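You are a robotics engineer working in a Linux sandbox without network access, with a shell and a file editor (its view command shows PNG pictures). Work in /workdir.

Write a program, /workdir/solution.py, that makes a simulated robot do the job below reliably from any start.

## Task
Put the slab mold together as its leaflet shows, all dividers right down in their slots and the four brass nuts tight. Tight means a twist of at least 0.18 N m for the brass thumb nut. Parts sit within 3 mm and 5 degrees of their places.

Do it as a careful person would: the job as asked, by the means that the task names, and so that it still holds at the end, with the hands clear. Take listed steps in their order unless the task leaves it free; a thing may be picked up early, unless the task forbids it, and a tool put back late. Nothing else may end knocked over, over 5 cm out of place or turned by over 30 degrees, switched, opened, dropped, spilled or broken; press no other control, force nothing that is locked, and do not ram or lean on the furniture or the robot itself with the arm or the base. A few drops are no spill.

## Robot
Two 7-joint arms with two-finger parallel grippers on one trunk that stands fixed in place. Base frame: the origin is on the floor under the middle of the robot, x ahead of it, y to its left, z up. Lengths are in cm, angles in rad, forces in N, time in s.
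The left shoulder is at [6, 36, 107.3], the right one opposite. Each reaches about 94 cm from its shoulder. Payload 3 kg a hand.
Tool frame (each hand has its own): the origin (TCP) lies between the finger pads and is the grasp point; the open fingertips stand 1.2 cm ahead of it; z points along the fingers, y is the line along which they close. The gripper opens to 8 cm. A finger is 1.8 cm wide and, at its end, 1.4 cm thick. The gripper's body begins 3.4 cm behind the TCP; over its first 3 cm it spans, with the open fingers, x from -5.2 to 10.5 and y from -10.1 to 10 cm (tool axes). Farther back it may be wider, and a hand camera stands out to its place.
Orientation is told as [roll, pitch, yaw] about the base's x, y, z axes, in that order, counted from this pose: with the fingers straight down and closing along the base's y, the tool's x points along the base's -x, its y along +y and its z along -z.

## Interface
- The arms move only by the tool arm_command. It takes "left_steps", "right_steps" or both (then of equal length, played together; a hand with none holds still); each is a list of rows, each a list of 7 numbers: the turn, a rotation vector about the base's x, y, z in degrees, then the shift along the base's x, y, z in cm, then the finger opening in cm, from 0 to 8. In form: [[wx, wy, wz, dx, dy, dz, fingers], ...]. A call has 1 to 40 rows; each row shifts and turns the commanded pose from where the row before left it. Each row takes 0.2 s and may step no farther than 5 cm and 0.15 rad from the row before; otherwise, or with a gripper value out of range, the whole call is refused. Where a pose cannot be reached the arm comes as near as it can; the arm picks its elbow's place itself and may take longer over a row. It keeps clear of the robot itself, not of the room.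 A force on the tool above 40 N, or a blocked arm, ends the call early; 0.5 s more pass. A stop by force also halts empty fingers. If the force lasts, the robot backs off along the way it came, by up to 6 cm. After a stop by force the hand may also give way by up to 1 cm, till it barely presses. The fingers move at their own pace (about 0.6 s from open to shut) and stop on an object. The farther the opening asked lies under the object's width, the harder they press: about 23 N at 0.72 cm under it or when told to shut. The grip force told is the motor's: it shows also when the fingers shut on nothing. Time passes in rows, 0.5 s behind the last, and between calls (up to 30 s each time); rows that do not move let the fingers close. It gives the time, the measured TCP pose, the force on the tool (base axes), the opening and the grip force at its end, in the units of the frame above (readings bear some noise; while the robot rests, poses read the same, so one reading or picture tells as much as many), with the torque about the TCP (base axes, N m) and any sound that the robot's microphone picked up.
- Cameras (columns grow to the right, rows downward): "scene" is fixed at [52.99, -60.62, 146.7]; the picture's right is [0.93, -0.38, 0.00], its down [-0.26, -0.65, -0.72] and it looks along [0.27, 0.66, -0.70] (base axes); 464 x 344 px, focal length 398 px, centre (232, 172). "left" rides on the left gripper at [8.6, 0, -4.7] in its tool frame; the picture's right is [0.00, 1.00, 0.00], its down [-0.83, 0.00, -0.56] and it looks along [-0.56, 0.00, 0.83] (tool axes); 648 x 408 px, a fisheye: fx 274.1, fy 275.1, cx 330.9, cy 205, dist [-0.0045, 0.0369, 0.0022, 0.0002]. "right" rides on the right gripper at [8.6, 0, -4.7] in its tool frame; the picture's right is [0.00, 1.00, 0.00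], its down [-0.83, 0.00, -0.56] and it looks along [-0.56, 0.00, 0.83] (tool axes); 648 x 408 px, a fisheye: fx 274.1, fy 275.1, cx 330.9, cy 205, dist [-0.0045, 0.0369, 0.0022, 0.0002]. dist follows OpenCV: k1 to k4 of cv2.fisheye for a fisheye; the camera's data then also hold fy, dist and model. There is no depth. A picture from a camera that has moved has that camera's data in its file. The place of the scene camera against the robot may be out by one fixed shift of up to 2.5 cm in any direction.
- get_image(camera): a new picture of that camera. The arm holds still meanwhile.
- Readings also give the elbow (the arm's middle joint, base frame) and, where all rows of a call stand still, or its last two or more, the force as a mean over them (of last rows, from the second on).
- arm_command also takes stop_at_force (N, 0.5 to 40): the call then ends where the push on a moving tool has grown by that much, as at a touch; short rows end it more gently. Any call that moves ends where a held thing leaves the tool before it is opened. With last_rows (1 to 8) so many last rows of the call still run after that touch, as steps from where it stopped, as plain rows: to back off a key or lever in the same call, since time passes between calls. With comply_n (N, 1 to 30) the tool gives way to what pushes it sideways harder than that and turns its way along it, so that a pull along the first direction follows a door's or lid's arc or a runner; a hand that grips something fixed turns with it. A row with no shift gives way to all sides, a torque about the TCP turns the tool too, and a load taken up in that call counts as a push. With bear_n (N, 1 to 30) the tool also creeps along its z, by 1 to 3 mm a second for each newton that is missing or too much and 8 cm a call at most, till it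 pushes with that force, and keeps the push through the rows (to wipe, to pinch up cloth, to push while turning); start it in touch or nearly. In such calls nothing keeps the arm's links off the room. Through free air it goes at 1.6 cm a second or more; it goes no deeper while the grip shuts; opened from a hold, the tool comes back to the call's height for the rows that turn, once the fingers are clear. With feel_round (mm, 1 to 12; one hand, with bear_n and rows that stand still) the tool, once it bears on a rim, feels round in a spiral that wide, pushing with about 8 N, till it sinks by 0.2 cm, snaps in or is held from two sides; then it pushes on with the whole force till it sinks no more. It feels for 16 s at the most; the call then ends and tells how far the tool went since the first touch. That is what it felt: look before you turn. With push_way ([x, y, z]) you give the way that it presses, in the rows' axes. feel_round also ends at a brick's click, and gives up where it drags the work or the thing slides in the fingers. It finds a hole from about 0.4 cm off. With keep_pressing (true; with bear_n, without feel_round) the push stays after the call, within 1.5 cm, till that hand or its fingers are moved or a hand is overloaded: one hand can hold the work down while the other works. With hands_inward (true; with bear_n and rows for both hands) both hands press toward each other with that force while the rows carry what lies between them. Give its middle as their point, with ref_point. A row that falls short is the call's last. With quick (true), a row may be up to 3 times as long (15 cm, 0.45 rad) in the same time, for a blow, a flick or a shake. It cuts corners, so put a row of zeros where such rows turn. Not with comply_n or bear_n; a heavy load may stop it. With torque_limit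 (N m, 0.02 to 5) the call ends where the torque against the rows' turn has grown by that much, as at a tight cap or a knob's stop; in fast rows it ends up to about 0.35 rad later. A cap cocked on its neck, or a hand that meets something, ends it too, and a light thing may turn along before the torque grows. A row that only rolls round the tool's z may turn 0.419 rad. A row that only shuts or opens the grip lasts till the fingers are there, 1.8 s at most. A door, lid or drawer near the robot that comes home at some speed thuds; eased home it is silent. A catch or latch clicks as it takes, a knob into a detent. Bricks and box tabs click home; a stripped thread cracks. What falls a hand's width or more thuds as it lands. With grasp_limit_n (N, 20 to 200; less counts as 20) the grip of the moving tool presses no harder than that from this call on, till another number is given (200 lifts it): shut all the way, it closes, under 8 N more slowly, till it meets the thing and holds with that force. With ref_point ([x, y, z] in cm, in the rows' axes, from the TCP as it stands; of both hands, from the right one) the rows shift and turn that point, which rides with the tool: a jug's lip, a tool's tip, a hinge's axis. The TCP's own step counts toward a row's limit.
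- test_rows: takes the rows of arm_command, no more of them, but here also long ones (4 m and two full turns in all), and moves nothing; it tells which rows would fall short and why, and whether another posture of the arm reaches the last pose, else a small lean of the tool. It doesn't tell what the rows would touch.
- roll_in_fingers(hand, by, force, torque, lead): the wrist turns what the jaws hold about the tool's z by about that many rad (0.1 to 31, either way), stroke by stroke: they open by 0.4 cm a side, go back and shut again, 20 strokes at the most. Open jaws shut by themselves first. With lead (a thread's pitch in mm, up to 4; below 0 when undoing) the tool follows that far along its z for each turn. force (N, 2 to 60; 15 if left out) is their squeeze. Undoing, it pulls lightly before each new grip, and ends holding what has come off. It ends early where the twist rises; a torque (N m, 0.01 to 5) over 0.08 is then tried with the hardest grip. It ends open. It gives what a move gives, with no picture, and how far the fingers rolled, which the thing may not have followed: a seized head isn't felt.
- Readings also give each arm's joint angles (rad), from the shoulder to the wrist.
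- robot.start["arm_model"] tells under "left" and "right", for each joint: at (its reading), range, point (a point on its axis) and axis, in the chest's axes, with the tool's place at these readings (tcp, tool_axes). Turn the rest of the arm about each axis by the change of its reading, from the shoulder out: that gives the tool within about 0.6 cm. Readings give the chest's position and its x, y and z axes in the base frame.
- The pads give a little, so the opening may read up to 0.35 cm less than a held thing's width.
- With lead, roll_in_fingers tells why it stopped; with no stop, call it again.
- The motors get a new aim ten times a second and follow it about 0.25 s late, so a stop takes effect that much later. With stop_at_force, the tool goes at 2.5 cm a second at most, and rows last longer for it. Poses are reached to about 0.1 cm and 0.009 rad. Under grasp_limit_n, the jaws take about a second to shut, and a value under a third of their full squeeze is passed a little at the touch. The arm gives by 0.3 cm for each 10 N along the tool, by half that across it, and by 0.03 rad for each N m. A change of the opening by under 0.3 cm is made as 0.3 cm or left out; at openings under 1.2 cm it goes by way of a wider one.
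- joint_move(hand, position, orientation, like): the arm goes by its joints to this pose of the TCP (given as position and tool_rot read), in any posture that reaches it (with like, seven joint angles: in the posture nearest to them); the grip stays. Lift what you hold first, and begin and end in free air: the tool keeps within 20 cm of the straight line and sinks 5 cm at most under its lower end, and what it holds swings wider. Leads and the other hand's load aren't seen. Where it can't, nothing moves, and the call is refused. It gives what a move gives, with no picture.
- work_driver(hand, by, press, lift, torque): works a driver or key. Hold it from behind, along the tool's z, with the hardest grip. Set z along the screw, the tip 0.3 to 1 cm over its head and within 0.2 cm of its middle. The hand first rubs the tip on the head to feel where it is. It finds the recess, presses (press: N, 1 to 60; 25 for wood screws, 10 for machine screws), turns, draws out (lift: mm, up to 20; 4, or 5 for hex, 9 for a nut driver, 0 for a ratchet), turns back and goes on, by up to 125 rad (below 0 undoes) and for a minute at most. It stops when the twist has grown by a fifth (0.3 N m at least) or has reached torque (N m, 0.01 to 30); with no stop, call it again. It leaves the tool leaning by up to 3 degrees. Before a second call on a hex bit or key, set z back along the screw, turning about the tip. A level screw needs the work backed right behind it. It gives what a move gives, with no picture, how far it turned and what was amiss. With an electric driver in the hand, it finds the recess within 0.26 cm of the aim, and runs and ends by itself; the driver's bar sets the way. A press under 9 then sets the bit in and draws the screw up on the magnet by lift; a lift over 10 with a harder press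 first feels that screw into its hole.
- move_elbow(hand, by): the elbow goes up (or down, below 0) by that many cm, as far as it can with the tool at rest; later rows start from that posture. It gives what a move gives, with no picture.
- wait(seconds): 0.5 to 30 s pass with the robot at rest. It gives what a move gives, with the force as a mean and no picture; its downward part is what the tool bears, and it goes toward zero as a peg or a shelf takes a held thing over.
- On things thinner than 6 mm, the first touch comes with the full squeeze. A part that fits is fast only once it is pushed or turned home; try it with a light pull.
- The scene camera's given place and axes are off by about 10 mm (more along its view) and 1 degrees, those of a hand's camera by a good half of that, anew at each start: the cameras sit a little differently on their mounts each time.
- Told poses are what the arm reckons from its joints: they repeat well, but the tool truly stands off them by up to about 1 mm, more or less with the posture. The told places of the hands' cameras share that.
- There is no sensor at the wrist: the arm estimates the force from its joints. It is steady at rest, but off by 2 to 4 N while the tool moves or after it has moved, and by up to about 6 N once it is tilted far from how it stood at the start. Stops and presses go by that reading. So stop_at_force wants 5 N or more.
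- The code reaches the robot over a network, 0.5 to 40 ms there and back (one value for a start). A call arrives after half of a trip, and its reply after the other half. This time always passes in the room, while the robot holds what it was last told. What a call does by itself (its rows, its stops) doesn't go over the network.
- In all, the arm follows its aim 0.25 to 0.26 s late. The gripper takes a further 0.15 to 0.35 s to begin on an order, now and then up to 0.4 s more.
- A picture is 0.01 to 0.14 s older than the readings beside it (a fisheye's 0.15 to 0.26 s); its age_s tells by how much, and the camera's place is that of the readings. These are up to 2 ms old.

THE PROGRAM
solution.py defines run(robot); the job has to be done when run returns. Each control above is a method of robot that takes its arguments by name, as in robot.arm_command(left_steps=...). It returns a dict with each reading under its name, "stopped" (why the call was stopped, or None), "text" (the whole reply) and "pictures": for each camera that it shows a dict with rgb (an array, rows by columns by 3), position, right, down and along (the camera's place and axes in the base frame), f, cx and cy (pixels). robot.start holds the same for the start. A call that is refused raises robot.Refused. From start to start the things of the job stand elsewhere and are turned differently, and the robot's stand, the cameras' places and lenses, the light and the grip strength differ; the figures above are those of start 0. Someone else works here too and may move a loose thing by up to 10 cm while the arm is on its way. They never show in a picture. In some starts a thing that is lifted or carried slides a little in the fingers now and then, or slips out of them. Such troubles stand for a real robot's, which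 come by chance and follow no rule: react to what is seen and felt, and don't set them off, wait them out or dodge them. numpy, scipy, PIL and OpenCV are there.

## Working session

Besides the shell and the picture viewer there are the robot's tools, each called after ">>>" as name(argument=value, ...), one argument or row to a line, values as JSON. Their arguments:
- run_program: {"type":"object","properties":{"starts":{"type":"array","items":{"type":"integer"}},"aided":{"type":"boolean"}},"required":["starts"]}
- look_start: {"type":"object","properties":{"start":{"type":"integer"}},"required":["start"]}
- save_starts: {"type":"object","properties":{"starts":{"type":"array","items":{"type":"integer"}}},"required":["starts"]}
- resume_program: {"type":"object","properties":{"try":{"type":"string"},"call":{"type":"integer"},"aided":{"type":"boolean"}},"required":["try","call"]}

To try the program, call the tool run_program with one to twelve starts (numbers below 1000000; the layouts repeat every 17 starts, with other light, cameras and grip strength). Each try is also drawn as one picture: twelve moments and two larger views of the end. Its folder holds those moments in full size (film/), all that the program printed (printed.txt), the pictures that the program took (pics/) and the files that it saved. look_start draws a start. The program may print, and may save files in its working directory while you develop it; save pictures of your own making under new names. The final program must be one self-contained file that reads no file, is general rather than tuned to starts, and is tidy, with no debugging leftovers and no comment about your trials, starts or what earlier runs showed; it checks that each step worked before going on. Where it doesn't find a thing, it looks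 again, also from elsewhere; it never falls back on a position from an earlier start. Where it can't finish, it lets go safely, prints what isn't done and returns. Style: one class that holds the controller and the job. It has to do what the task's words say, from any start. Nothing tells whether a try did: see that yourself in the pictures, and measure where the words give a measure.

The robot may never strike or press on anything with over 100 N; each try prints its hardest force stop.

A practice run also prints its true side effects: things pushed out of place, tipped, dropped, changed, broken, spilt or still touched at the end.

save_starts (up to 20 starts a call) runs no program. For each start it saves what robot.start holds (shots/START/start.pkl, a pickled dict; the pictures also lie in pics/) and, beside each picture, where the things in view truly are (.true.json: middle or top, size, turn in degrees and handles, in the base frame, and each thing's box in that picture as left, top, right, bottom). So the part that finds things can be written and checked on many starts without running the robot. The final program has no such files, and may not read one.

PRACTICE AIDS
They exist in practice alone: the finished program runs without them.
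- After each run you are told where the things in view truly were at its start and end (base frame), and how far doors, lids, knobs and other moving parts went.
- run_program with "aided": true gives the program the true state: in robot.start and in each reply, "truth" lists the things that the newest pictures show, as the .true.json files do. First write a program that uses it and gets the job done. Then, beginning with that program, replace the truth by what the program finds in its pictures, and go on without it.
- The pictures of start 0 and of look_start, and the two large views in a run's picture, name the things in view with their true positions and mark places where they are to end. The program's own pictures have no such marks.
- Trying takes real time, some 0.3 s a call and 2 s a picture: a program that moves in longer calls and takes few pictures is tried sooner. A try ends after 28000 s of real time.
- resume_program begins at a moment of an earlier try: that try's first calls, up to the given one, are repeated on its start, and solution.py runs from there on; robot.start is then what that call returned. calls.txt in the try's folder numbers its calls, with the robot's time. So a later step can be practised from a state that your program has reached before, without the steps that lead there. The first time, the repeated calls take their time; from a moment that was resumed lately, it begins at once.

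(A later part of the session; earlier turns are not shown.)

```bash
cd /workdir && cat src/e_job.py
```

```text
    # ------------------------------------------------------------------ keeping track

    def sweep(self, xs, ys):
        """Pictures from straight above the crossings of these lines, each by the hand of its side."""
        views = []
        for hand, side in sorted(SIDE.items(), reverse=True):
            own = [y for y in ys if side * (y - 6) > -3]
            for k, x in enumerate(xs):
                for y in own[::-side * (-1) ** k]:
                    frame = tool((x, y, self.table + 20), 0)
                    frame = tool(frame[:3, 3], self.wrist_middle(hand, frame) - 2.2 * side, .5)
                    if self.spare_reach(hand, frame) > 2 and self.travel(hand, frame):
                        views.append(self.look(hand, ARM_SPREAD))
        return views

    def survey(self):
        """Finds the base, calibrates the cameras on it, then finds the parts and whatever else stands about."""
        views = self.sweep((63, 80), (-26, -15, -4, 7, 20, 32, 44, 56))
        self.base = self.thing('base', self.find_base(views))
        self.things = [self.base]
        x, y, _ = self.base.link.frame[:3, 3]
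        for hand, side in SIDE.items():
            for back, yaw, lean in ((6, -1.57, 0), (8, 0, -.35), (12, 0, .17), (8, 1.05, 0)):
                frame = tool((x - back, np.clip(y + 5 * side, *sorted((0, 36 * side))), self.table + 17), yaw * side, lean)
                if self.spare_reach(hand, frame) > 1.5 and self.travel(hand, frame):
                    views.append(self.look(hand, ARM_SPREAD))
        self.calibrate(views)
        self.find_parts(views)
        self.find_parts(views)
        self.map_table(views)

    def search(self, lost=()):
        """Looks over the table anew, from places that change each time, for things that are not where they were."""
        self.searches += 1
        shift = (0, 4, -4)[self.searches % 3]
        views = self.sweep((63 + abs(shift), 80 + shift), np.arange(-26, 57, 11.5) + shift)
        for thing in lost:
            self.forget(thing)
        self.render(views)
        for thing in [thing for thing in self.things if thing.carrier is None and thing is not self.base]:
            if self.coloured(self.nearest_views(views, self.where(thing)[:3, 3], 6), thing)[0] < .6:
                self.forget(thing)
        self.find_parts(views)

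    def measure(self, views, things, searches=(8, 4, 2)):
        """Fits things to new pictures; tells whether the first matches. One that doesn't match keeps its pose."""
        before = [(thing.link.frame, thing.link.belief) for thing in things]
        self.fit(views, things, searches)
        for thing, poses in zip(things, before):
            thing.matches = thing.match > .27 and thing.shown > 15
            if not thing.matches:
                thing.link.frame, thing.link.belief = poses
        return things[0].matches

    def fitted(self, *kinds):
        """The parts in the mold, or those of some kinds."""
        return [thing for thing in self.things if thing.slot is not None and (thing.kind in kinds or not kinds)]

    def measure_mold(self, hand, part, slot):
        """Measures the mold from over both ends of a slot, with the tool turned as it will be for the held part."""
        frame = self.where(self.base) @ slot
        turned, views = self.hold_at(part, frame), []
        sight, eye = turned[:3, :3] @ (-.37, 0, .93), (turned @ self.mount[hand].frame)[:3, 3] - turned[:3, 3]
        aside = np.clip(inv(slot)[1, 3], -5, 5)
        over = raised(turned, self.table + TRAVEL + 1.5 - turned[2, 3])
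        for end in apply(frame, part.shape.bounds * (1, 0, 0) + (0, aside, 0)):
            place = end + sight * (over[2, 3] + eye[2] - self.table - PLATE - WALL) / sight[2] - eye
            frames = [pose(np.r_[share * (place - over[:3, 3])[:2], 0]) @ over for share in np.linspace(1, 0, 8)]
            self.travel(hand, max(frames, key=lambda frame: min(self.spare_reach(hand, frame), 1.5)))
            views.append(self.look(hand))
        self.travel(hand, over)
        return self.measure(views, [self.base] + self.fitted(), (12, 6, 3, 2))

    def rest(self, part, carrier, frame, spread):
        part.carrier = carrier
        part.link = link(frame if carrier is None else inv(self.where(carrier)) @ frame, spread)

    # ------------------------------------------------------------------ taking and setting down

    def approach(self, plan):
        """Puts the open fingers round the part, looking at it on the way; False if it isn't as it was."""
        part, hand = plan.part, plan.hand
        planned = self.skewed(self.where(part), plan.grasp, plan.skew) @ plan.grasp
        over = raised(planned, self.table + TRAVEL - 3.5 - planned[2, 3])
        if not self.travel(hand, over, self.clear_opening(part, plan.skew)):
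            return False
        for searches in ((12, 6, 3, 2), (5, 2)):
            view = self.look(hand)
            things = [part] + [self.base] * (part.slot is not None)
            if not self.measure([view], things, searches):
                self.search([part])
                return False
            frame = self.skewed(self.where(part), plan.grasp, plan.skew) @ plan.grasp
            if norm((frame - planned)[:3, 3]) > 1:
                return False
            if not (self.move(hand, raised(frame, max(0, self.aim[hand][2, 3] - frame[2, 3])))
                    and self.move(hand, frame, step=.5, stop_at_force=10)):
                return False
        return True

    def take(self, plan):
        """Shuts the fingers on the part and lifts it; tells whether it came along."""
        part, hand = plan.part, plan.hand
        self.grip(hand, 0.)
        part.carrier, part.slot, part.link, part.grasp = hand, None, link(np.eye(4), GRASPED), link(inv(plan.grasp))
        if self.holds(part) and self.rise(hand):
            self.measure([self.look(hand)], [part], (12, 6, 3, 2))
        return self.holds(part)

    def pick(self, plan):
        return self.approach(plan) and (self.take(plan) or self.give_up(plan.part))

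    def holds(self, part):
        """Whether the fingers are still on the part."""
        thickness = np.ptp(part.shape.bounds[:, 1])
        return .55 * thickness < self.reading[part.carrier + '_grip_width'] < thickness + .25

    def steady(self, part):
        """Measures the held part again; tells whether it sits in the fingers as it did."""
        frame, match = part.link.frame, part.match
        self.measure([self.look(part.carrier)], [part])
        return self.holds(part) and part.match > .6 * match and norm((part.link.frame - frame)[:3, 3]) < .15

    def give_up(self, part):
        """Opens the hand that has lost a part, and looks for the part."""
        self.grip(part.carrier, self.clear_opening(part))
        self.forget(part)
        self.search()
        return False

    @staticmethod
    def hold_at(part, frame):
        """The tool pose that brings the held part to this pose."""
        return frame @ inv(part.link.frame @ part.grasp.frame)

    def release(self, part, carrier, frame, spread):
        hand = part.carrier
        self.grip(hand, self.clear_opening(part))
        self.rest(part, carrier, frame, spread)
        self.rise(hand)

    def stand(self, part, frame):
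        """Brings the held part over a pose and lowers it till it stands there; tells whether it is still held."""
        hand, goal = part.carrier, self.hold_at(part, frame)
        if self.travel(hand, raised(goal, 5)):
            self.move(hand, raised(goal, -.15), step=.25, stop_at_force=8)
        return self.holds(part)

    def set_down(self, part, frame):
        if self.stand(part, frame):
            self.release(part, self.base if frame[2, 3] > self.table + 1 else None, frame, ON_TABLE)
        else:
            self.give_up(part)

    def spare_place(self, part):
        """A free place on the table for the held part, as near as may be."""
        hand, others = part.carrier, self.obstacles()

        def cost(place):
            goal = self.hold_at(part, place[1])
            turn = abs(self.attitude(hand, goal) - self.attitude(hand, self.aim[hand]))[6]
            return place[0] + turn + self.pose_cost(hand, goal, self.clear_opening(part), others)
        return min(self.resting_places(part, count=150), key=cost)[1]

    def regrip(self, plan):
        """Stands the held part on the table between the opened fingers, where it rights itself, and takes it anew."""
        part, hand = plan.part, plan.hand
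        self.rise(hand, TRAVEL + 4)
        place = self.spare_place(part)
        if not self.stand(part, place):
            return False
        self.grip(hand, self.clear_opening(part))
        self.move(hand, place @ plan.grasp, step=.25, stop_at_force=8)
        return self.take(plan)

    # ------------------------------------------------------------------ fitting parts into the mold

    def slots(self, kind):
        """Where parts of a kind belong, in the base's frame, the ones nearer to the robot first."""
        frames = {'long': [level(0, s * STUD_Y, PLATE, (1 - s) * np.pi / 2) for s in (1, -1)],
                  'short': [level(s * SHORT_X, 0, PLATE, -s * np.pi / 2) for s in (1, -1)],
                  'blue': [level(0, s * BLUE_Y, PLATE) for s in (1, -1)],
                  'yellow': [level(x, 0, PLATE, np.pi / 2) for x in YELLOW_X],
                  'nut': [level(a * STUD_X, b * STUD_Y, PLATE + WALL) for a in (1, -1) for b in (1, -1)]}[kind]
        return sorted(frames, key=lambda frame: round((self.where(self.base) @ frame)[0, 3]))

    def seat(self, part, slot):
        """The part's pose in its slot, shifted to where the grooves that take its ends have come to stand."""
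        if part.kind in TAKER:
            ends = []
            for end in apply(slot, part.shape.bounds * (1, 0, 0)):
                wall = min(self.fitted(TAKER[part.kind]), key=lambda wall: norm(wall.slot[:3, 3] - end))
                ends.append(apply(wall.link.frame @ inv(wall.slot), end + (0, 0, WALL))[:2])
            slot = level(*np.mean(ends, 0), PLATE, np.arctan2(*(ends[1] - ends[0])[::-1]))
        return self.where(self.base) @ slot

    def miss(self, part, frame):
        """How far the two ends of the held part's foot are off this pose, in its axes."""
        ends = part.shape.bounds * (.92, 0, 0)
        return apply(inv(frame) @ self.where(part), ends) - ends

    def line_up(self, hand, part, frame):
        """Brings the held part to a pose, correcting the aim till the arm's reading is as near as it gets."""
        goal = self.hold_at(part, frame)
        self.move(hand, goal, step=.6, stop_at_force=10)
        for attempt in range(14):
            self.reading = self.robot.wait(seconds=.5)
            miss = self.miss(part, frame)
            if abs(miss[:, :2]).max() < .025 + .003 * attempt and abs(miss[:, 2]).max() < .15:
                break
            self.move(hand, self.aim[hand] @ pose(*.7 * twist(inv(self.tool_pose(hand)) @ goal).reshape(2, 3)))

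    def lower(self, hand, part, frame, force=8):
        """Lowers the held part straight down to the height of a pose, or till it meets something."""
        return self.move(hand, raised(self.aim[hand], (frame - self.where(part))[2, 3]), step=.2, stop_at_force=force)

    def wiggle(self, hand, part, seat):
        """Works the held part to and fro while it sinks a little, so that it finds its way past an edge."""
        start, phases = self.aim[hand], np.linspace(0, 2 * np.pi, 121)[1:]
        ways = np.c_[.13 * np.sin(3 * phases), .18 * np.sin(9 * phases), -.08 * phases]
        self.follow(hand, [pose(seat[:3, :3] @ way) @ start for way in ways], stop_at_force=14)
        self.move(hand, raised(start, (self.aim[hand] - start)[2, 3]))

    def insert(self, hand, part, seat, attempt):
        """Lowers the held wall or divider into its slot; tells whether it is right down."""
        entry = STUD_TOP - PLATE if part.kind == 'long' else WALL
        self.line_up(hand, part, raised(seat, entry + .5))
        if attempt:
            self.lower(hand, part, raised(seat, entry + .1))
            self.wiggle(hand, part, seat)
        for _ in range(3):
            self.lower(hand, part, raised(seat, -.25))
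            if not self.holds(part) or self.miss(part, seat)[:, 2].mean() < .3:
                return self.holds(part)
            self.wiggle(hand, part, seat)
        return False

    def start_nut(self, hand, part, seat, attempt):
        """Feels the held nut onto its stud; tells whether it has sunk over the tip."""
        tip = STUD_TOP - PLATE - WALL
        self.line_up(hand, part, raised(seat, tip + .5))
        self.lower(hand, part, raised(seat, tip))
        self.reading = self.robot.arm_command(**{hand + '_steps': [[0] * 7] * 3}, bear_n=8, feel_round=3 + attempt)
        self.aim[hand] = self.tool_pose(hand)
        miss = self.miss(part, seat).mean(0)
        return self.holds(part) and .3 < miss[2] < tip - .2 and norm(miss[:2]) < .5

    def tighten(self, hand):
        """Runs a started nut down its stud, till two strokes in a row have met the torque that makes it tight."""
        stops = 0
        for _ in range(12):
            self.reading = self.robot.roll_in_fingers(hand=hand, by=4 * np.pi, force=23, torque=TIGHT, lead=1)
            self.aim[hand], self.opening[hand] = self.tool_pose(hand), self.reading[hand + '_grip_width']
            stops = stops + 1 if 'torque' in (self.reading['stopped'] or '') else 0
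            if stops == 2:
                return
        raise RuntimeError('a nut does not get tight')

    def put_in(self, plan, slot):
        """Puts the held part into its slot, gripping it anew after each failure; False if the part got lost."""
        part, hand = plan.part, plan.hand
        for attempt in range(8):
            if not self.measure_mold(hand, part, slot):
                raise RuntimeError('the mold is not to be seen')
            seat = self.seat(part, slot)
            if self.steady(part) and (self.start_nut if part.kind == 'nut' else self.insert)(hand, part, seat, attempt):
                if part.kind == 'nut':
                    self.tighten(hand)
                self.release(part, self.base, self.where(self.base) @ slot, IN_MOLD)
                self.park(*[hand] * (part.kind == 'nut'))
                part.slot = slot
                return True
            if not (self.holds(part) and self.regrip(plan)):
                return self.give_up(part)
        raise RuntimeError(f'a {NAME[part.kind]} does not go in')

    def install(self, kind, slot):
        """Fills one slot."""
        turns = {'blue': 2, 'yellow': 2, 'nut': 8}.get(kind, 1)
        variants = [slot @ pose(turn=(0, 0, 2 * np.pi * k / turns)) for k in range(turns)]
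        for attempt in range(12):
            limit = .1 if kind == 'nut' else 3 if kind in ('long', 'short') and attempt < 4 else np.inf
            loose = [thing for thing in self.things if thing.kind == kind and thing.slot is None]
            goals = [(0, self.where(self.base) @ variant) for variant in variants]
            plans = [plan for part in loose if (plan := self.plan(part, goals, limit))]
            if not loose:
                self.search()
            elif not plans:
                self.shift(loose)
            elif self.pick(plan := min(plans, key=lambda plan: plan.cost)) and self.put_in(plan, variants[plan.index]):
                return
        raise RuntimeError(f'a {NAME[kind]} could not be found and taken')

    def shift(self, parts, avoid=()):
        """Moves the handiest of these parts to a free place within easy reach."""
        plans = [plan for part in parts if (plan := self.plan(part, self.resting_places(part, avoid)))]
        if not plans:
            raise RuntimeError(f'a {NAME[parts[0].kind]} is out of reach')
        plan = min(plans, key=lambda plan: plan.cost)
        if self.pick(plan):
            self.set_down(plan.part, plan.goal)

    # ------------------------------------------------------------------ moving the base

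    def lane(self, goal):
        start = self.where(self.base)
        return [pose(share * (goal - start)[:3, 3]) @ start for share in np.linspace(0, 1, 6)[1:]]

    def working_place(self):
        """A pose of the base, drawn toward the robot, at which the hand nearer to the nuts reaches all studs."""
        nuts = [self.where(thing)[1, 3] for thing in self.things if thing.kind == 'nut']
        hand, places = 'left' if sum(nuts) >= 0 else 'right', []
        for x, y in product(np.arange(0, 15.1, .5), range(-8, 9, 2)):
            frame = pose((-x, y, 0)) @ self.where(self.base)
            spare = min(self.spare_reach(hand, tool((frame @ slot)[:3, 3], 0)) for slot in self.slots('nut'))
            blocking = sum({'short': 1, 'nut': 2, 'long': 4}.get(thing.kind, 30) for thing in self.blocking(frame))
            overhang = max(0, -1.5 - self.margin(self.base, frame))
            places.append((.1 * x + .5 * abs(y) + 8 * max(0, 1.8 - spare) + 20 * overhang + blocking, frame))
        return min(places, key=lambda place: place[0])[1]

    def blocking(self, goal):
        lane = self.lane(goal)
        return [thing for thing in self.things if thing.carrier is None and thing is not self.base
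                and self.in_way(thing, self.where(thing), lane)]

    def slide_base(self, goal):
        """Clears the way, takes the mold by its nearer long wall and slides it to the goal."""
        for _ in range(12):
            if norm((self.where(self.base) - goal)[:2, 3]) < .6:
                return
            if parts := [thing for thing in self.blocking(goal) if thing.kind != 'holder']:
                self.shift(parts, self.lane(goal))
                continue
            wall = min(self.fitted('long'), key=lambda wall: self.where(wall)[0, 3])
            plan = self.plan(wall, [(0, goal @ wall.link.frame)])
            if plan is None:
                break
            if self.approach(plan):
                self.grip(plan.hand, 0.)
                carried = inv(self.aim[plan.hand]) @ self.where(self.base)
                self.move(plan.hand, goal @ inv(carried), step=.6)
                slid = level(*(self.tool_pose(plan.hand) @ carried)[:2, 3], self.table, heading(goal))
                self.rest(self.base, None, slid, BASE_SPREAD)
                self.grip(plan.hand, self.clear_opening(wall))
                self.rise(plan.hand)
                self.measure([self.look(plan.hand)], [self.base] + self.fitted(), (12, 6, 3, 2))
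        raise RuntimeError('the base could not be slid to its place')

    # ------------------------------------------------------------------ the job

    def steps(self):
        near, far = self.slots('long')
        home = self.where(self.base)
        yield 'the first long wall', lambda: self.install('long', near)
        yield 'drawing the base within reach', lambda: self.slide_base(self.working_place())
        yield 'the second long wall', lambda: self.install('long', far)
        for kind in ('short', 'blue', 'yellow', 'nut'):
            for number, slot in enumerate(self.slots(kind), 1):
                yield f'{NAME[kind]} {number}', lambda kind=kind, slot=slot: self.install(kind, slot)
        yield 'putting the mold back', lambda: self.slide_base(home)
```

```bash
cd /workdir && cat dev/tail.py dev/build.py dev/x_nut.py dev/dumps.py dev/ed.py dev/t_plan.py dev/t_map.py dev/mont.py
```

```text
# ---- development tail (never part of the final program)
import pickle, time, traceback, os, functools
CFG = #CFG#
np.set_printoptions(precision=2, suppress=True, linewidth=200)
LOG = open('log.txt', 'w')
class Proxy:
    def __init__(s, r): s.r, s.start, s.n, s.t, s.pic = r, r.start, 0, 0, 0; s.Refused = r.Refused; s.truth = []
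    def __getattr__(s, name):
        def call(**k):
            s.n += 1
            try: r = getattr(s.r, name)(**k)
            except s.Refused as e: log('REFUSED', name, e); raise
            s.t = r.get('time', s.t)
            if name == 'get_image': s.pic = s.n; t = r.get('truth') or []; s.truth = t if isinstance(t, list) else sum(t.values(), [])
            if name == 'roll_in_fingers': log('  rolled', r[k['hand'] + '_position'])
            if r.get('stopped'): log('STOP', name, r['stopped'][:150].replace('the force on the tool changed by as much as was asked; the commanded pose now lies on the row', 'force'))
            extra = [l for l in r.get('text', '').split('\n') if name != 'get_image' and l.strip() and not l.startswith(('left_', 'right_', 'chest', 'time:')) and 'joints allow' not in l and 'stops so far' not in l and not l.startswith('truth') and not (r.get('stopped') and r['stopped'] in l)]
            if extra: log('TEXT', ' | '.join(extra)[:600])
            return r
        return call
PX = None
def log(*a):
    LOG.write('%d %.0fs %s\n' % (PX.n, PX.t, ' '.join(str(x) for x in a))); LOG.flush()
def tw(T): return (twist(T) * [1, 1, 1, 57.3, 57.3, 57.3]).round(2)
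def wrap(name, show):
    f = getattr(MoldBuilder, name)
    def g(self, *a, **k):
        r = f(self, *a, **k)
        try: show(self, r, *a, **k)
        except Exception as e: log('logfail', name, repr(e))
        return r
    setattr(MoldBuilder, name, g)
def s_fit(m, ms, views, things, searches=None):
    m._ms = ms
def fm(a): return '[' + ' '.join('%.2f' % x for x in np.ravel(a)) + ']'
TN = {'long': 'long mold', 'short': 'short mold', 'blue': 'long div', 'yellow': 'cross div', 'nut': 'nut', 'base': 'mold base', 'holder': 'holder'}
def truth_of(m, p):
    c = apply(m.where(p), p.shape.bounds.mean(0)); ts = [t for t in PX.truth if TN[p.kind] in t['name']]
    return c, min(ts, key=lambda t: norm(c - t['centre'])) if ts else None
def terr(m, p):
    c, t = truth_of(m, p)
    if not t: return ''
    return ' E%s y%.1f t%s' % (fm(c - t['centre']), t['yaw'] if p.kind == 'nut' else (np.degrees(heading(m.where(p))) - t['yaw'] + 90) % 180 - 90, t['tilt'])
def s_measure(m, r, views, parts, searches=None):
    p = parts[0]
    rel = tw(p.link.frame if not isinstance(p.carrier, str) else inv(p.link.belief) @ p.link.frame)
    out = '%s[%s] m%.2f n%d %s' % (p.kind, p.carrier if isinstance(p.carrier, str) else 'T' if p.carrier is None else 'B', p.match, p.shown, fm(rel))
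    out += terr(m, p)
    log('  measure', r, out, *['%s%.0f/%d%s' % (t.kind[0], 100 * t.match, t.shown, '' if t.matches else '!') + (fm(tw(inv(t.link.belief) @ t.link.frame)[[0, 1, 2, 5]]) if CFG.get('v') else '') for t in parts[1:]])
    if CFG.get('draw', 1):
        os.makedirs('fit', exist_ok=True)
        for v in views:
            im = cv2.resize(np.uint8(v.image.clip(0, 255)), None, fx=2, fy=2, interpolation=cv2.INTER_CUBIC)
            for e in m._ms:
                if e.view is v:
                    for u, x, w in zip(e.found - e.across * e.miss[:, None], e.miss, e.weight):
                        cv2.circle(im, tuple(int(c) for c in (u + .5) * 2), 1, (0, 0, 255) if w < .2 else (0, 255, 0) if abs(x) < 1 else (255, 0, 0), -1)
            cv2.imwrite('fit/%d_%s.jpg' % (v._n, v.hand), im[:, :, ::-1])
def s_approach(m, r, plan):
    m._grasp = plan.grasp
    log('approach', r, plan.part.kind, plan.hand, 'cost %.1f' % plan.cost, 'off %.1f lean %.0f skew %.2f' % (plan.grasp[0, 3], np.degrees(np.arcsin(plan.grasp[2, 0])), plan.skew), m.where(plan.part)[:3, 3])
_measure = MoldBuilder.measure
def measure(m, views, things, searches=(8, 4, 2)):
    if CFG.get('dump'):
        os.makedirs('dump', exist_ok=True)
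        d = {k: v for k, v in m.__dict__.items() if k not in ('robot', '_ms', 'clutter', 'reading', 'shapes')}
        d['reading'] = {k: v for k, v in m.reading.items() if k != 'pictures'}; d['_truth'] = PX.truth
        vs = [Record(**{**v.__dict__, 'image': cv2.imencode('.png', np.uint8((v.image / v._bal).round()))[1], 'classes': None}) for v in views]
        class Pk(pickle.Pickler):
            def persistent_id(s, o): return next((k for k, sh in m.shapes.items() if o is sh), None)
        with open('dump/%04d.pkl' % PX.n, 'wb') as fh: Pk(fh).dump((d, vs, things, searches))
    return _measure(m, views, things, searches)
MoldBuilder.measure = measure
wrap('fit', s_fit); wrap('measure', s_measure); wrap('approach', s_approach)
wrap('look', lambda m, r, *a: r.__dict__.update(_n=PX.pic, _bal=m.balance[r.hand]))
wrap('line_up', lambda m, r, hand, part, frame: log('  lined up', fm(m.miss(part, frame))))
wrap('lower', lambda m, r, hand, part, frame, *a: log('  lowered', r, fm(m.miss(part, frame)), 'h %.2f' % (frame[2, 3] - m.table - PLATE), 'F', m.reading[hand + '_ft_force'], 'M', m.reading[hand + '_moment']))
wrap('grip', lambda m, r, hand, opening: log('grip', hand, '%.1f' % opening, r, m.reading[hand + '_gripper_force']))
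wrap('follow', lambda m, r, hand, poses, *a, **k: r or log('NOT ARRIVED', hand, poses[-1][:3, 3], m.reading[hand + '_position'], m.reading[hand + '_joint angles'] if not m.reading['stopped'] else '', m.reading[hand + '_ft_force']))
wrap('find_parts', lambda m, r, v: log('found', 'missing', m.missing(), ' '.join('%s(%.0f,%.0f)%.0f' % (t.kind[0], *m.where(t)[:2, 3], 100 * t.match) for t in m.things if t.carrier is None)))
wrap('wiggle', lambda m, r, hand, part, seat: log('  wiggled', fm(m.miss(part, seat)), 'F', m.reading[hand + '_ft_force']))
wrap('insert', lambda m, r, hand, part, seat, attempt: log('INSERT', part.kind, r, attempt, fm(m.miss(part, seat))))
wrap('start_nut', lambda m, r, hand, part, seat, attempt: log('INSERT', part.kind, r, attempt, fm(m.miss(part, seat).mean(0))))
wrap('steady', lambda m, r, part: r or log('UNSTEADY', part.kind, m.reading[part.carrier + '_grip_width']))
wrap('regrip', lambda m, r, plan: log('REGRIP', r))
wrap('search', lambda m, r, *a: log('SEARCH done'))
#EXTRA#
def dump(m, name):
    d = {k: v for k, v in m.__dict__.items() if k not in ('robot', 'reading', 'view', '_ms')}
    pickle.dump(d, open(name, 'wb'))
def run(robot):
    global PX
    PX = Proxy(robot); t0 = time.time(); first = 0; name = 'survey'
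    try:
        if CFG.get('resume'):
            m = MoldBuilder.__new__(MoldBuilder); m.__dict__.update(pickle.load(open(CFG['resume'], 'rb')))
            m.robot, m.reading, first, PX.n = PX, robot.start, m._step, m._call
            m.shapes = mold_shapes()
            for t in m.things: t.shape = m.shapes[t.kind]
        else:
            m = MoldBuilder(PX); m.survey(); m._home = m.where(m.base)
        keep = m.base.link.frame; m.base.link.frame = m._home; steps = list(m.steps()); m.base.link.frame = keep
        for k, (name, step) in enumerate(steps):
            if k < first: continue
            m._step, m._call = k, PX.n; dump(m, 'ck%d.pkl' % k); log('=== STEP', k, name)
            if k == CFG.get('stop'): break
            step()
        else: name = 'ALL DONE'
        if CFG.get('then'): globals()[CFG['then']](m)
    except Exception as e:
        log('FAILED', traceback.format_exc()); name += ' ' + repr(e)
    log('end', name); print(name, 'real %.0f' % (time.time() - t0))
"""build.py [key=value ...]: solution.py = src + dev tail; 'final' builds the clean program"""
import sys,glob,os
src=''.join(open(f).read() for f in sorted(glob.glob('/workdir/src/[a-y]_*.py')))
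open('/workdir/dev/sol.py','w').write(src)
if sys.argv[1:]==['final']: out=src+open('/workdir/src/z_run.py').read()
else:
    cfg={}
    for a in sys.argv[1:]:
        k,v=a.split('='); cfg[k]=int(v) if v.lstrip('-').isdigit() else v
    if 'resume' in cfg:
        r,k=cfg['resume'].split(':'); cfg['resume']=f'/workdir/runs/{r}/ck{k}.pkl'
        import pickle; print('resume try',r,'call',pickle.load(open(cfg['resume'],'rb'))['_call'])
    extra=open(cfg['extra']).read() if 'extra' in cfg else ''
    out=src+open('/workdir/dev/tail.py').read().replace('#CFG#',repr(cfg)).replace('#EXTRA#',extra)
compile(out,'solution.py','exec'); open('/workdir/solution.py','w').write(out)
_tighten = MoldBuilder.tighten
def tighten(m, hand):
    _tighten(m, hand)
    def ang():
        m.look(hand); t = [t for t in PX.truth if 'nut' in t['name'] and norm(np.array(t['centre']) - m.aim[hand][:3, 3]) < 3]
        return [(x['yaw'], x['centre'][2]) for x in t]
    log('NUT', ang())
    if len(m.fitted('nut')) == 3:
        for t in (.25, .4, .7, 1.5):
            m.reading = m.robot.roll_in_fingers(hand=hand, by=2, force=60, torque=t, lead=1); log('EXP', t, m.reading['stopped'], ang())
        m.aim[hand], m.opening[hand] = m.tool_pose(hand), m.reading[hand + '_grip_width']
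MoldBuilder.tighten = tighten
import sys; sys.path.insert(0,'/workdir/dev')
from off import *
SH=mold_shapes()
class Un(pickle.Unpickler):
    def persistent_load(s,k): return SH[k]
def load(path,classes=False):
    d,vs,things,searches=Un(open(path,'rb')).load()
    m=MoldBuilder.__new__(MoldBuilder); m.__dict__.update(d); m.shapes=SH
    for v in vs:
        v.image=cv2.imdecode(v.image,1)*v._bal
        if classes: v.classes=colour_classes(v.image)
    return m,vs,things,searches
class F:
    def __init__(s,p): s.p='/workdir/'+p; s.s=open(s.p).read()
    def rep(s,a,b):
        assert s.s.count(a)==1,(s.s.count(a),a); s.s=s.s.replace(a,b); return s
    def between(s,a,b,new):
        i=s.s.index(a); j=s.s.index(b,i) if b else len(s.s); s.s=s.s[:i]+new+s.s[j:]; return s
    def __enter__(s): return s
    def __exit__(s,t,*a):
        if t is None: open(s.p,'w').write(s.s)
import sys; sys.path.insert(0,'/workdir/dev')
from off import *
for s in map(int,sys.argv[1:] or STARTS):
    m=MoldBuilder(Fake(s)); m.things,m.clutter,m.table,m.mount=pickle.load(open(f'/workdir/dev/w{s}.pkl','rb')); m.base=m.things[0]
    m.ground=pickle.load(open(f'/workdir/dev/g{s}.pkl','rb'))
    out=[]; t0=time.time()
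    def desc(p): return '%s%s%.0f'%(p.part.kind[0],p.hand[0].upper(),p.cost)+''.join(' %s%.0f'%(n,v) for n,v in (('o',p.grasp[0,3]),('l',np.degrees(np.arcsin(p.grasp[2,0]))),('s',p.skew*57)) if abs(v)>.6).replace(' ','_')
    def pick(p): out.append(desc(p)); m.p=p; return True
    def set_down(part,goal):
        c=m.base if goal[2,3]>m.table+1 else None; m.rest(part,c,goal,ON_TABLE); out[-1]+='>B' if c else '>(%.0f,%.0f)'%tuple(goal[:2,3])
    def put_in(p,slot): m.rest(p.part,m.base,p.goal,IN_MOLD); p.part.slot=slot; return True
    m.pick=pick; m.set_down=set_down; m.put_in=put_in
    def nosearch(*a): raise RuntimeError('search')
    m.search=nosearch
    sb=m.slide_base
    def slide(goal):
        def appr(p): out.append('DRAG'+desc(p)+'>(%.1f,%.1f)'%tuple(goal[:2,3])); m.base.link.frame=goal; return False
        m.approach=appr; sb(goal)
    m.slide_base=slide
    for name,step in list(m.steps()):
        try: step()
        except RuntimeError as e: out.append('FAIL '+str(e))
    print(s,' '.join(out),'%.0fs'%(time.time()-t0))
import sys; sys.path.insert(0,'/workdir/dev')
from off import *
def chart(m,title=''):
    S=7; im=np.full((52*S,106*S,3),255,np.uint8)
    px=lambda p:(int((66-p[1])*S),int((104-p[0])*S))
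    for p in m.clutter[np.argsort(m.clutter[:,2])]:
        g=int(220-(p[2]-74)*15); cv2.rectangle(im,px(p+.4),px(p-.4),(g,255 if p[2]<77 else g,g),-1)
    for t in m.things:
        for p in apply(m.where(t),t.shape.points[::2]): cv2.circle(im,px(p),1,tuple(int(c*.8) for c in TOP_COLOUR[t.shape.material]),-1)
    for h in SIDE: cv2.circle(im,px(m.shoulder[h]),int(79.6*S),(255,0,0),1)
    cv2.putText(im,title,(5,20),0,.7,(0,0,0),2); return im
if __name__=='__main__':
    ims=[]
    for s in map(int,sys.argv[1:]):
        m=MoldBuilder(Fake(s)); m.things,m.clutter,m.table,m.mount=pickle.load(open(f'/workdir/dev/w{s}.pkl','rb')); m.base=m.things[0]; ims.append(chart(m,str(s)))
    save(np.vstack([np.hstack(ims[k:k+2]) for k in range(0,len(ims),2)]))
import sys
from PIL import Image, ImageDraw
out=sys.argv[1]; cols=int(sys.argv[2]); sc=float(sys.argv[3]); fs=sys.argv[4:]
ims=[Image.open(f).convert('RGB') for f in fs]
ims=[i.resize((int(i.width*sc),int(i.height*sc)),Image.LANCZOS) for i in ims]
w=max(i.width for i in ims); h=max(i.height for i in ims)
W=Image.new('RGB',(w*cols,h*((len(ims)+cols-1)//cols)))
for j,i in enumerate(ims):
    ImageDraw.Draw(i).text((3,3),fs[j].split('/')[-1],fill=(255,255,0)); W.paste(i,((j%cols)*w,(j//cols)*h))
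W.save(out)
```

```bash
cd /workdir && ls runs | tail -30; for s in 24 34; do echo == $s; grep -E "NUT|EXP|TEXT.*(crack|strip|sound|click)" runs/016_start$s/log.txt | cut -c1-260; done; tail -30 runs/016_start24/log.txt | cut -c1-250
```

```text
007_start14
007_start16
007_start3
007_start4
007_start6
007_start8
007_start9
008_start0
009_start0
009_start3
010_start0
010_start3
010_start8
011_start0
012_start0
013_start0
014_start0
015_start0
016_start19
016_start22
016_start24
016_start28
016_start32
016_start34
016_start35
016_start38
016_start42
016_start43
016_start44
016_start48
== 24
818 1507s NUT [(-127.0, 80.9)]
880 1859s NUT [(42.0, 80.9)]
958 2272s NUT [(-99.0, 80.9)]
1026 2551s NUT [(141.0, 80.9)]
1029 2565s EXP 0.25 the twist at the wrist rose to the torque asked for [(137.0, 80.9)]
1032 2579s EXP 0.4 the twist at the wrist rose to the torque asked for [(132.0, 80.9)]
1035 2598s EXP 0.7 None [(130.0, 80.9)]
1038 2622s EXP 1.5 None [(130.0, 80.9)]
== 34
663 1034s NUT [(-9.0, 80.9)]
708 1272s NUT [(157.0, 80.9)]
757 1522s NUT [(149.0, 80.9)]
823 1896s NUT [(54.0, 80.9)]
826 1910s EXP 0.25 the twist at the wrist rose to the torque asked for [(52.0, 80.9)]
829 1920s EXP 0.4 None [(51.0, 80.9)]
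832 1946s EXP 0.7 None [(51.0, 80.9)]
835 1970s EXP 1.5 None [(50.0, 80.9)]
1024 2550s TEXT fingers rolled: 1.047 | strokes: 4
1026 2551s NUT [(141.0, 80.9)]
1027 2563s   rolled [72.02, -4.09, 81.91]
1027 2563s STOP roll_in_fingers the twist at the wrist rose to the torque asked for
1027 2563s TEXT fingers rolled: 0.017 | strokes: 2
1029 2565s EXP 0.25 the twist at the wrist rose to the torque asked for [(137.0, 80.9)]
1030 2578s   rolled [72.01, -4.08, 81.9]
1030 2578s STOP roll_in_fingers the twist at the wrist rose to the torque asked for
1030 2578s TEXT fingers rolled: 0.017 | strokes: 2
1032 2579s EXP 0.4 the twist at the wrist rose to the torque asked for [(132.0, 80.9)]
1033 2596s   rolled [72.1, -4.03, 81.89]
1033 2596s TEXT fingers rolled: 2.007 | strokes: 2
1035 2598s EXP 0.7 None [(130.0, 80.9)]
1036 2621s   rolled [72.08, -4.05, 81.87]
1036 2621s TEXT fingers rolled: 2.007 | strokes: 3
1038 2622s EXP 1.5 None [(130.0, 80.9)]
1039 2625s grip left 3.4 3.4 0.0
1042 2632s === STEP 15 putting the mold back
1042 2632s FAILED Traceback (most recent call last):
  File "solution.py", line 1290, in run
    step()
    ~~~~^^
  File "solution.py", line 1167, in <lambda>
    yield 'putting the mold back', lambda: self.slide_base(home)
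                                           ~~~~~~~~~~~~~~~^^^^^^
  File "solution.py", line 1154, in slide_base
    raise RuntimeError('the base could not be slid to its place')
RuntimeError: the base could not be slid to its place

1042 2632s end putting the mold back RuntimeError('the base could not be slid to its place')
```

View /workdir/start0/pics/000_scene.png

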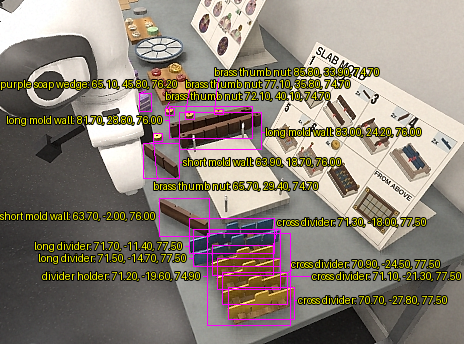

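```bash
cd /workdir && for s in 19 44 48; do echo "=========== $s"; grep -v "^  \|^Traceback\|^$" runs/016_start$s/log.txt | cut -c1-230 | head -60; done
```

```text
=========== 19
101 117s found missing [] b(80,7)81 l(80,27)77 l(82,30)77 s(64,-7)93 s(63,18)91 b(78,-13)89 b(78,-10)71 y(79,-26)89 y(79,-20)81 y(78,-16)72 y(79,-23)87 n(62,34)81 n(93,39)71 n(66,39)74 n(84,42)65 h(79,-18)66
101 117s found missing [] b(80,7)81 l(80,27)77 l(82,30)77 s(64,-7)93 s(63,18)91 b(78,-13)89 b(78,-10)71 y(79,-26)89 y(79,-20)81 y(78,-16)72 y(79,-23)87 n(62,34)81 n(93,39)71 n(66,39)74 n(84,42)65 h(79,-18)66
101 117s === STEP 0 the first long wall
101 117s FAILED Traceback (most recent call last):
RuntimeError: a long wall is out of reach
101 117s end the first long wall RuntimeError('a long wall is out of reach')
=========== 44
101 119s found missing [] b(80,7)77 l(93,39)96 l(84,24)88 s(64,13)95 s(64,-5)92 b(75,-16)86 b(75,-13)80 y(75,-19)83 y(75,-26)86 y(75,-29)82 y(75,-22)85 n(72,36)78 n(76,29)75 n(79,34)79 n(63,26)76 h(75,-21)61
101 119s found missing [] b(80,7)77 l(93,39)96 l(84,24)88 s(64,13)95 s(64,-5)92 b(75,-16)86 b(75,-13)80 y(75,-19)83 y(75,-26)86 y(75,-29)82 y(75,-22)85 n(72,36)78 n(76,29)75 n(79,34)79 n(63,26)76 h(75,-21)61
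101 119s === STEP 0 the first long wall
108 164s   measure True long[T] m0.94 n433 [83.90 23.79 73.94 0.04 0.11 -2.94] E[-0.10 0.08 -0.06] y0.1 t0
112 170s   measure True long[T] m0.73 n248 [83.91 23.75 73.97 0.01 0.26 -2.92] E[-0.09 0.05 -0.03] y0.1 t0
114 171s approach True long left cost 2.2 off -0.0 lean 5 skew 0.00 [83.91 23.75 73.97]
115 174s grip left 0.0 1.8 35.9
119 178s   measure True long[left] m0.72 n201 [0.15 0.03 -0.09 0.02 0.30 0.06] E[0.11 0.01 -0.05] y0.0 t0
128 189s   measure True base[T] m0.86 n798 [79.99 6.88 73.87 -0.06 0.05 90.06] E[-0.01 0.09 -0.08] y0.1 t0
130 191s   measure True long[left] m0.73 n201 [0.16 0.03 -0.09 0.00 0.01 0.10] E[0.05 0.14 0.00] y0.1 t0
136 198s   lined up [0.01 -0.00 -0.04 0.01 0.03 0.08]
137 204s STOP arm_command stopped in row 31 (left hand): force's line, as far along as t
137 204s NOT ARRIVED left [73.03  6.74 79.07] [73.11, 6.7, 79.4]  [-0.2, 2.3, -0.3]
137 204s   lowered False [-0.01 -0.06 0.39 -0.01 -0.03 0.37] h -0.23 F [-0.2, 2.3, -0.3] M [-0.46, -0.17, 0.26]
137 204s INSERT long True 0 [-0.01 -0.06 0.14 -0.01 -0.03 0.12]
138 206s grip left 2.7 2.7 0.0
140 209s === STEP 1 drawing the base within reach
146 220s   measure True short[T] m0.92 n276 [64.24 -5.06 73.87 -0.32 -0.09 33.84] E[0.03 0.15 -0.13] y-0.2 t0
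150 225s   measure True short[T] m0.77 n267 [64.28 -5.05 73.93 -0.01 -0.21 33.83] E[0.07 0.15 -0.07] y-0.2 t0
152 226s approach True short left cost -1.0 off 0.0 lean 0 skew 0.00 [64.28 -5.05 73.93]
153 229s grip left 0.0 1.2 35.9
157 233s   measure True short[left] m0.84 n216 [0.06 0.03 -0.02 0.03 0.41 0.14] E[-0.01 0.08 -0.05] y-0.4 t0
163 247s grip left 2.1 2.1 0.1
171 258s   measure True short[T] m0.95 n284 [63.71 12.78 73.91 -0.07 -0.05 -55.92] E[0.00 0.08 -0.09] y0.1 t0
175 263s   measure True short[T] m0.83 n170 [63.75 12.72 73.93 -0.09 -0.19 -55.91] E[0.04 0.03 -0.07] y0.1 t0
177 265s approach True short left cost 3.8 off -2.8 lean -15 skew 0.00 [63.75 12.72 73.93]
178 267s grip left 0.0 1.2 36.3
182 271s   measure True short[left] m0.86 n119 [0.04 0.03 -0.08 0.03 -0.25 0.04] E[0.08 0.10 -0.12] y-0.2 t0
188 284s grip left 2.1 2.1 0.1
194 291s   measure True long[B] m0.83 n391 [-0.08 6.97 2.25 -0.21 -0.10 -0.00] E[0.04 0.13 -0.03] y-0.0 t0 b86/431
198 295s   measure True long[B] m0.68 n206 [-0.10 6.96 2.23 -0.29 0.14 0.04] E[0.06 0.11 -0.04] y-0.0 t0 b92/94
200 297s approach True long left cost 1.3 off 0.0 lean 0 skew 0.00 [73.07  6.81 76.16]
201 299s grip left 0.0 1.8 36.5
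203 307s grip left 2.7 2.7 0.1
207 311s   measure True base[T] m0.81 n494 [66.63 6.83 73.87 0.08 -0.06 89.83] E[0.03 0.02 -0.08] y-0.2 t0 l87/400
207 311s === STEP 2 the second long wall
207 311s FAILED Traceback (most recent call last):
RuntimeError: a long wall is out of reach
207 311s end the second long wall RuntimeError('a long wall is out of reach')
=========== 48
101 116s found missing [] b(80,7)81 l(78,25)92 l(82,29)88 s(63,13)94 s(65,-20)94 b(84,-15)86 b(83,-11)85 y(84,-18)86 y(84,-21)79 y(84,-24)81 y(85,-28)85 n(91,36)88 n(65,37)83 n(79,35)79 n(71,35)71 h(84,-19)63
101 116s found missing [] b(80,7)81 l(78,25)92 l(82,29)88 s(63,13)94 s(65,-20)94 b(84,-15)86 b(83,-11)85 y(84,-18)86 y(84,-21)79 y(84,-24)81 y(85,-28)85 n(91,36)88 n(65,37)83 n(79,35)79 n(71,35)71 h(84,-19)63
101 116s === STEP 0 the first long wall
106 153s   measure True long[T] m0.94 n487 [78.26 25.27 73.97 0.07 0.04 1.13] E[-0.03 -0.03 -0.03] y0.1 t0
110 158s   measure True long[T] m0.70 n272 [78.33 25.32 73.91 -0.20 0.21 1.12] E[0.04 0.03 -0.09] y0.1 t0
112 160s approach True long left cost 8.6 off -7.4 lean 0 skew 0.00 [78.33 25.32 73.91]
113 162s grip left 0.0 1.8 25.0
117 166s   measure True long[left] m0.66 n208 [0.06 -0.00 -0.19 0.01 -0.18 0.01] E[-0.02 -0.03 -0.01] y-0.0 t0
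120 173s STOP arm_command stopped in row 21 (left hand): force's line, as far along as t
120 173s NOT ARRIVED left [68.66 24.   76.88] [68.78, 23.93, 77.16]  [-1.2, 0.6, -0.3]
121 175s grip left 2.7 2.72 0.0
129 188s   measure True long[T] m0.93 n399 [82.48 29.25 74.02 -0.12 0.10 -0.82] E[-0.01 -0.05 0.02] y0.2 t0
133 194s   measure True long[T] m0.80 n229 [82.39 29.21 74.01 0.03 0.36 -0.90] E[-0.10 -0.09 0.01] y0.1 t0
135 195s approach True long left cost 1.7 off 0.0 lean 0 skew 0.00 [82.39 29.21 74.01]
136 197s grip left 0.0 1.8 25.0
138 200s STOP arm_command stopped in row 4 (left hand): the held thing left the tool; the commanded pose is now the measured one
138 200s NOT ARRIVED left [82.41 29.21 88.42] [82.33, 29.27, 83.17]  [-0.6, 0.0, 0.3]
139 202s grip left 2.7 2.72 0.0
195 266s found missing ['long'] b(80,7)81 l(76,24)66 s(63,13)94 s(65,-20)94 b(84,-15)86 b(83,-11)85 y(84,-18)86 y(84,-21)79 y(84,-24)81 y(85,-28)85 n(91,36)88 n(65,37)83 n(79,35)79 n(71,35)71 h(84,-19)63
195 266s SEARCH done
201 279s   measure True long[T] m0.94 n361 [75.98 23.89 74.00 0.02 0.15 0.04] E[-0.01 -0.11 0.00] y0.0 t0
205 285s   measure True long[T] m0.66 n189 [75.91 23.88 74.03 0.11 0.32 -0.09] E[-0.08 -0.13 0.03] y-0.1 t0
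207 286s approach True long left cost 2.4 off 0.1 lean -10 skew 0.00 [75.91 23.88 74.03]
208 289s grip left 0.0 1.8 25.0
212 293s   measure True long[left] m0.55 n143 [0.05 -0.02 -0.11 0.07 0.09 0.15] E[-0.01 0.05 0.06] y-0.3 t0
221 305s   measure True base[T] m0.70 n436 [80.01 6.76 73.88 0.04 -0.07 89.83] E[0.01 -0.04 -0.07] y-0.2 t0
223 306s   measure True long[left] m0.64 n141 [0.06 -0.01 -0.11 0.02 0.16 0.08] E[-0.05 -0.04 0.02] y0.2 t0
241 323s   lined up [0.05 -0.02 -0.02 0.05 -0.02 0.00]
242 330s   lowered True [-0.02 -0.03 0.43 -0.02 -0.07 0.43] h -0.29 F [-2.5, 0.1, 4.1] M [-0.01, -0.04, 0.05]
242 330s INSERT long True 0 [-0.02 -0.03 0.18 -0.02 -0.07 0.18]
243 333s grip left 2.7 2.72 0.0
245 336s === STEP 1 drawing the base within reach
251 346s   measure True short[T] m0.95 n274 [63.22 13.25 74.02 -0.08 0.21 145.48] E[-0.08 -0.05 0.02] y0.5 t0
255 351s   measure True short[T] m0.81 n268 [63.12 13.26 73.98 0.63 0.15 145.35] E[-0.16 -0.04 -0.02] y0.3 t0
257 353s approach True short left cost 0.2 off 0.0 lean 0 skew 0.00 [63.12 13.26 73.98]
258 355s grip left 0.0 1.16 24.8
262 359s   measure True short[left] m0.66 n179 [0.06 -0.02 0.11 0.08 0.79 -0.10] E[-0.06 -0.01 0.10] y0.6 t1
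266 366s STOP arm_command stopped in row 1 (left hand): the held thing left the tool; the commanded pose is now the measured one
266 366s TEXT heard: thud
266 366s NOT ARRIVED left [78.03  6.7  84.49] [78.0, 6.74, 86.94]  [-0.7, -0.6, -0.7]
267 368s grip left 2.1 2.08 0.0
329 434s found missing ['long', 'short'] b(80,7)70 s(65,-20)94 b(84,-15)86 b(83,-11)85 y(84,-18)86 y(84,-21)79 y(84,-24)81 y(85,-28)85 n(91,36)88 n(65,37)83 n(79,35)79 n(71,35)71 h(84,-19)63
329 434s SEARCH done
335 455s   measure True long[B] m0.91 n382 [-0.09 6.87 2.27 0.56 -0.09 -0.01] E[-0.03 -0.06 0.04] y-0.1 t0 b68/403
339 459s   measure True long[B] m0.60 n213 [-0.16 6.85 2.23 0.36 0.17 -0.01] E[-0.01 -0.10 0.03] y-0.1 t0 b76/254
341 461s approach True long left cost 1.3 off 0.0 lean 0 skew 0.00 [73.18  6.69 76.23]
342 463s grip left 0.0 1.8 24.6
344 471s grip left 2.7 2.72 0.1
348 475s   measure True base[T] m0.69 n442 [66.28 6.92 74.14 0.09 -0.22 90.07] E[-0.22 0.11 0.19] y0.1 t0 l91/383
348 475s === STEP 2 the second long wall
408 544s found missing ['long', 'short'] b(66,7)69 s(65,-20)94 b(84,-15)86 b(83,-11)85 y(84,-18)86 y(84,-21)79 y(84,-24)81 y(85,-28)85 n(91,36)88 n(65,37)83 n(79,35)79 n(71,35)71 h(84,-19)63
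408 544s SEARCH done
462 618s found missing ['long', 'short'] b(66,7)69 s(65,-20)94 b(84,-15)86 b(83,-11)85 y(84,-18)86 y(84,-21)79 y(84,-24)81 y(85,-28)85 n(91,36)88 n(65,37)83 n(79,35)79 n(71,35)71 h(84,-19)63
462 618s SEARCH done
522 698s found missing ['long', 'short'] b(66,7)69 s(65,-20)94 b(84,-15)86 b(83,-11)85 y(84,-18)86 y(84,-21)79 y(84,-24)81 y(85,-28)85 n(91,36)88 n(65,37)83 n(79,35)79 n(71,35)71 h(84,-19)63
522 698s SEARCH done
582 778s found missing ['long', 'short'] b(66,7)69 s(65,-20)94 b(84,-15)86 b(83,-11)85 y(84,-18)86 y(84,-21)79 y(84,-24)81 y(85,-28)85 n(91,36)88 n(65,37)83 n(79,35)79 n(71,35)71 h(84,-19)63
582 778s SEARCH done
636 852s found missing ['long', 'short'] b(66,7)69 s(65,-20)94 b(84,-15)86 b(83,-11)85 y(84,-18)86 y(84,-21)79 y(84,-24)81 y(85,-28)85 n(91,36)88 n(65,37)83 n(79,35)79 n(71,35)71 h(84,-19)63
636 852s SEARCH done
```

```bash
cd /workdir && ls runs/016_start48 runs/016_start48/film; cat dev/off.py; cat runs/016_start48/printed.txt | head -40
```

```text
runs/016_start48:
calls.txt
ck0.pkl
ck1.pkl
ck2.pkl
dump
film
film.png
fit
log.txt
pics
printed.txt
solution.py

runs/016_start48/film:
00_0s.png
01_39s.png
02_87s.png
03_157s.png
04_220s.png
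05_309s.png
06_484s.png
07_667s.png
08_838s.png
09_995s.png
10_1236s.png
11_1396s.png
"""offline helpers: load the solution's class and feed it recorded views"""
import sys,glob,pickle,time,json
import numpy as np, cv2
sys.path.insert(0,'/workdir/dev')
np.set_printoptions(precision=2,suppress=True,linewidth=160)
src=''.join(open(f).read() for f in sorted(glob.glob('/workdir/src/[a-y]_*.py')))
if open('/workdir/dev/sol.py').read()!=src:
    import os; open('/tmp/sol%d'%os.getpid(),'w').write(src); os.system('cp /tmp/sol%d /workdir/dev/.s%d; mv /workdir/dev/.s%d /workdir/dev/sol.py'%((os.getpid(),)*3))
from sol import *
import sol
from lay import layout
class Fake:
    def __init__(s,start): s.start=pickle.load(open(f'/workdir/shots/{start}/start.pkl','rb'))
    def wait(s,seconds): return s.d['read']
    def get_image(s,camera): return {'pictures':{camera:s.d['pic']}}
def survey(start):
    r=Fake(start); m=MoldBuilder(r); V=[]
    for d in pickle.load(open(f'/workdir/runs/007_start{start}/D.pkl','rb')): r.d=d; V.append(m.look(d['hand'],ARM_SPREAD))
    return m,V
def draw(view,measured,sc=2):
    im=cv2.resize(np.uint8(view.image.clip(0,255)),None,fx=sc,fy=sc,interpolation=cv2.INTER_CUBIC)
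    for e in measured:
        if e.view is view:
            for u,r,w in zip(e.found-e.across*e.miss[:,None],e.miss,e.weight):
                x,y=np.int32((u+.5)*sc)
                if 0<=x<im.shape[1] and 0<=y<im.shape[0]: im[y,x]=(0,0,255) if w<.2 else (0,255,0) if abs(r)<1 else (255,0,0)
    return im
def save(im,name='a'): cv2.imwrite(f'/workdir/v/{name}.png',im[:,:,::-1] if im.ndim==3 else im)
STARTS=[0,1,3,4,6,8,9,10,12,13,14,16]
the second long wall RuntimeError('a long wall could not be found and taken') real 1157
```

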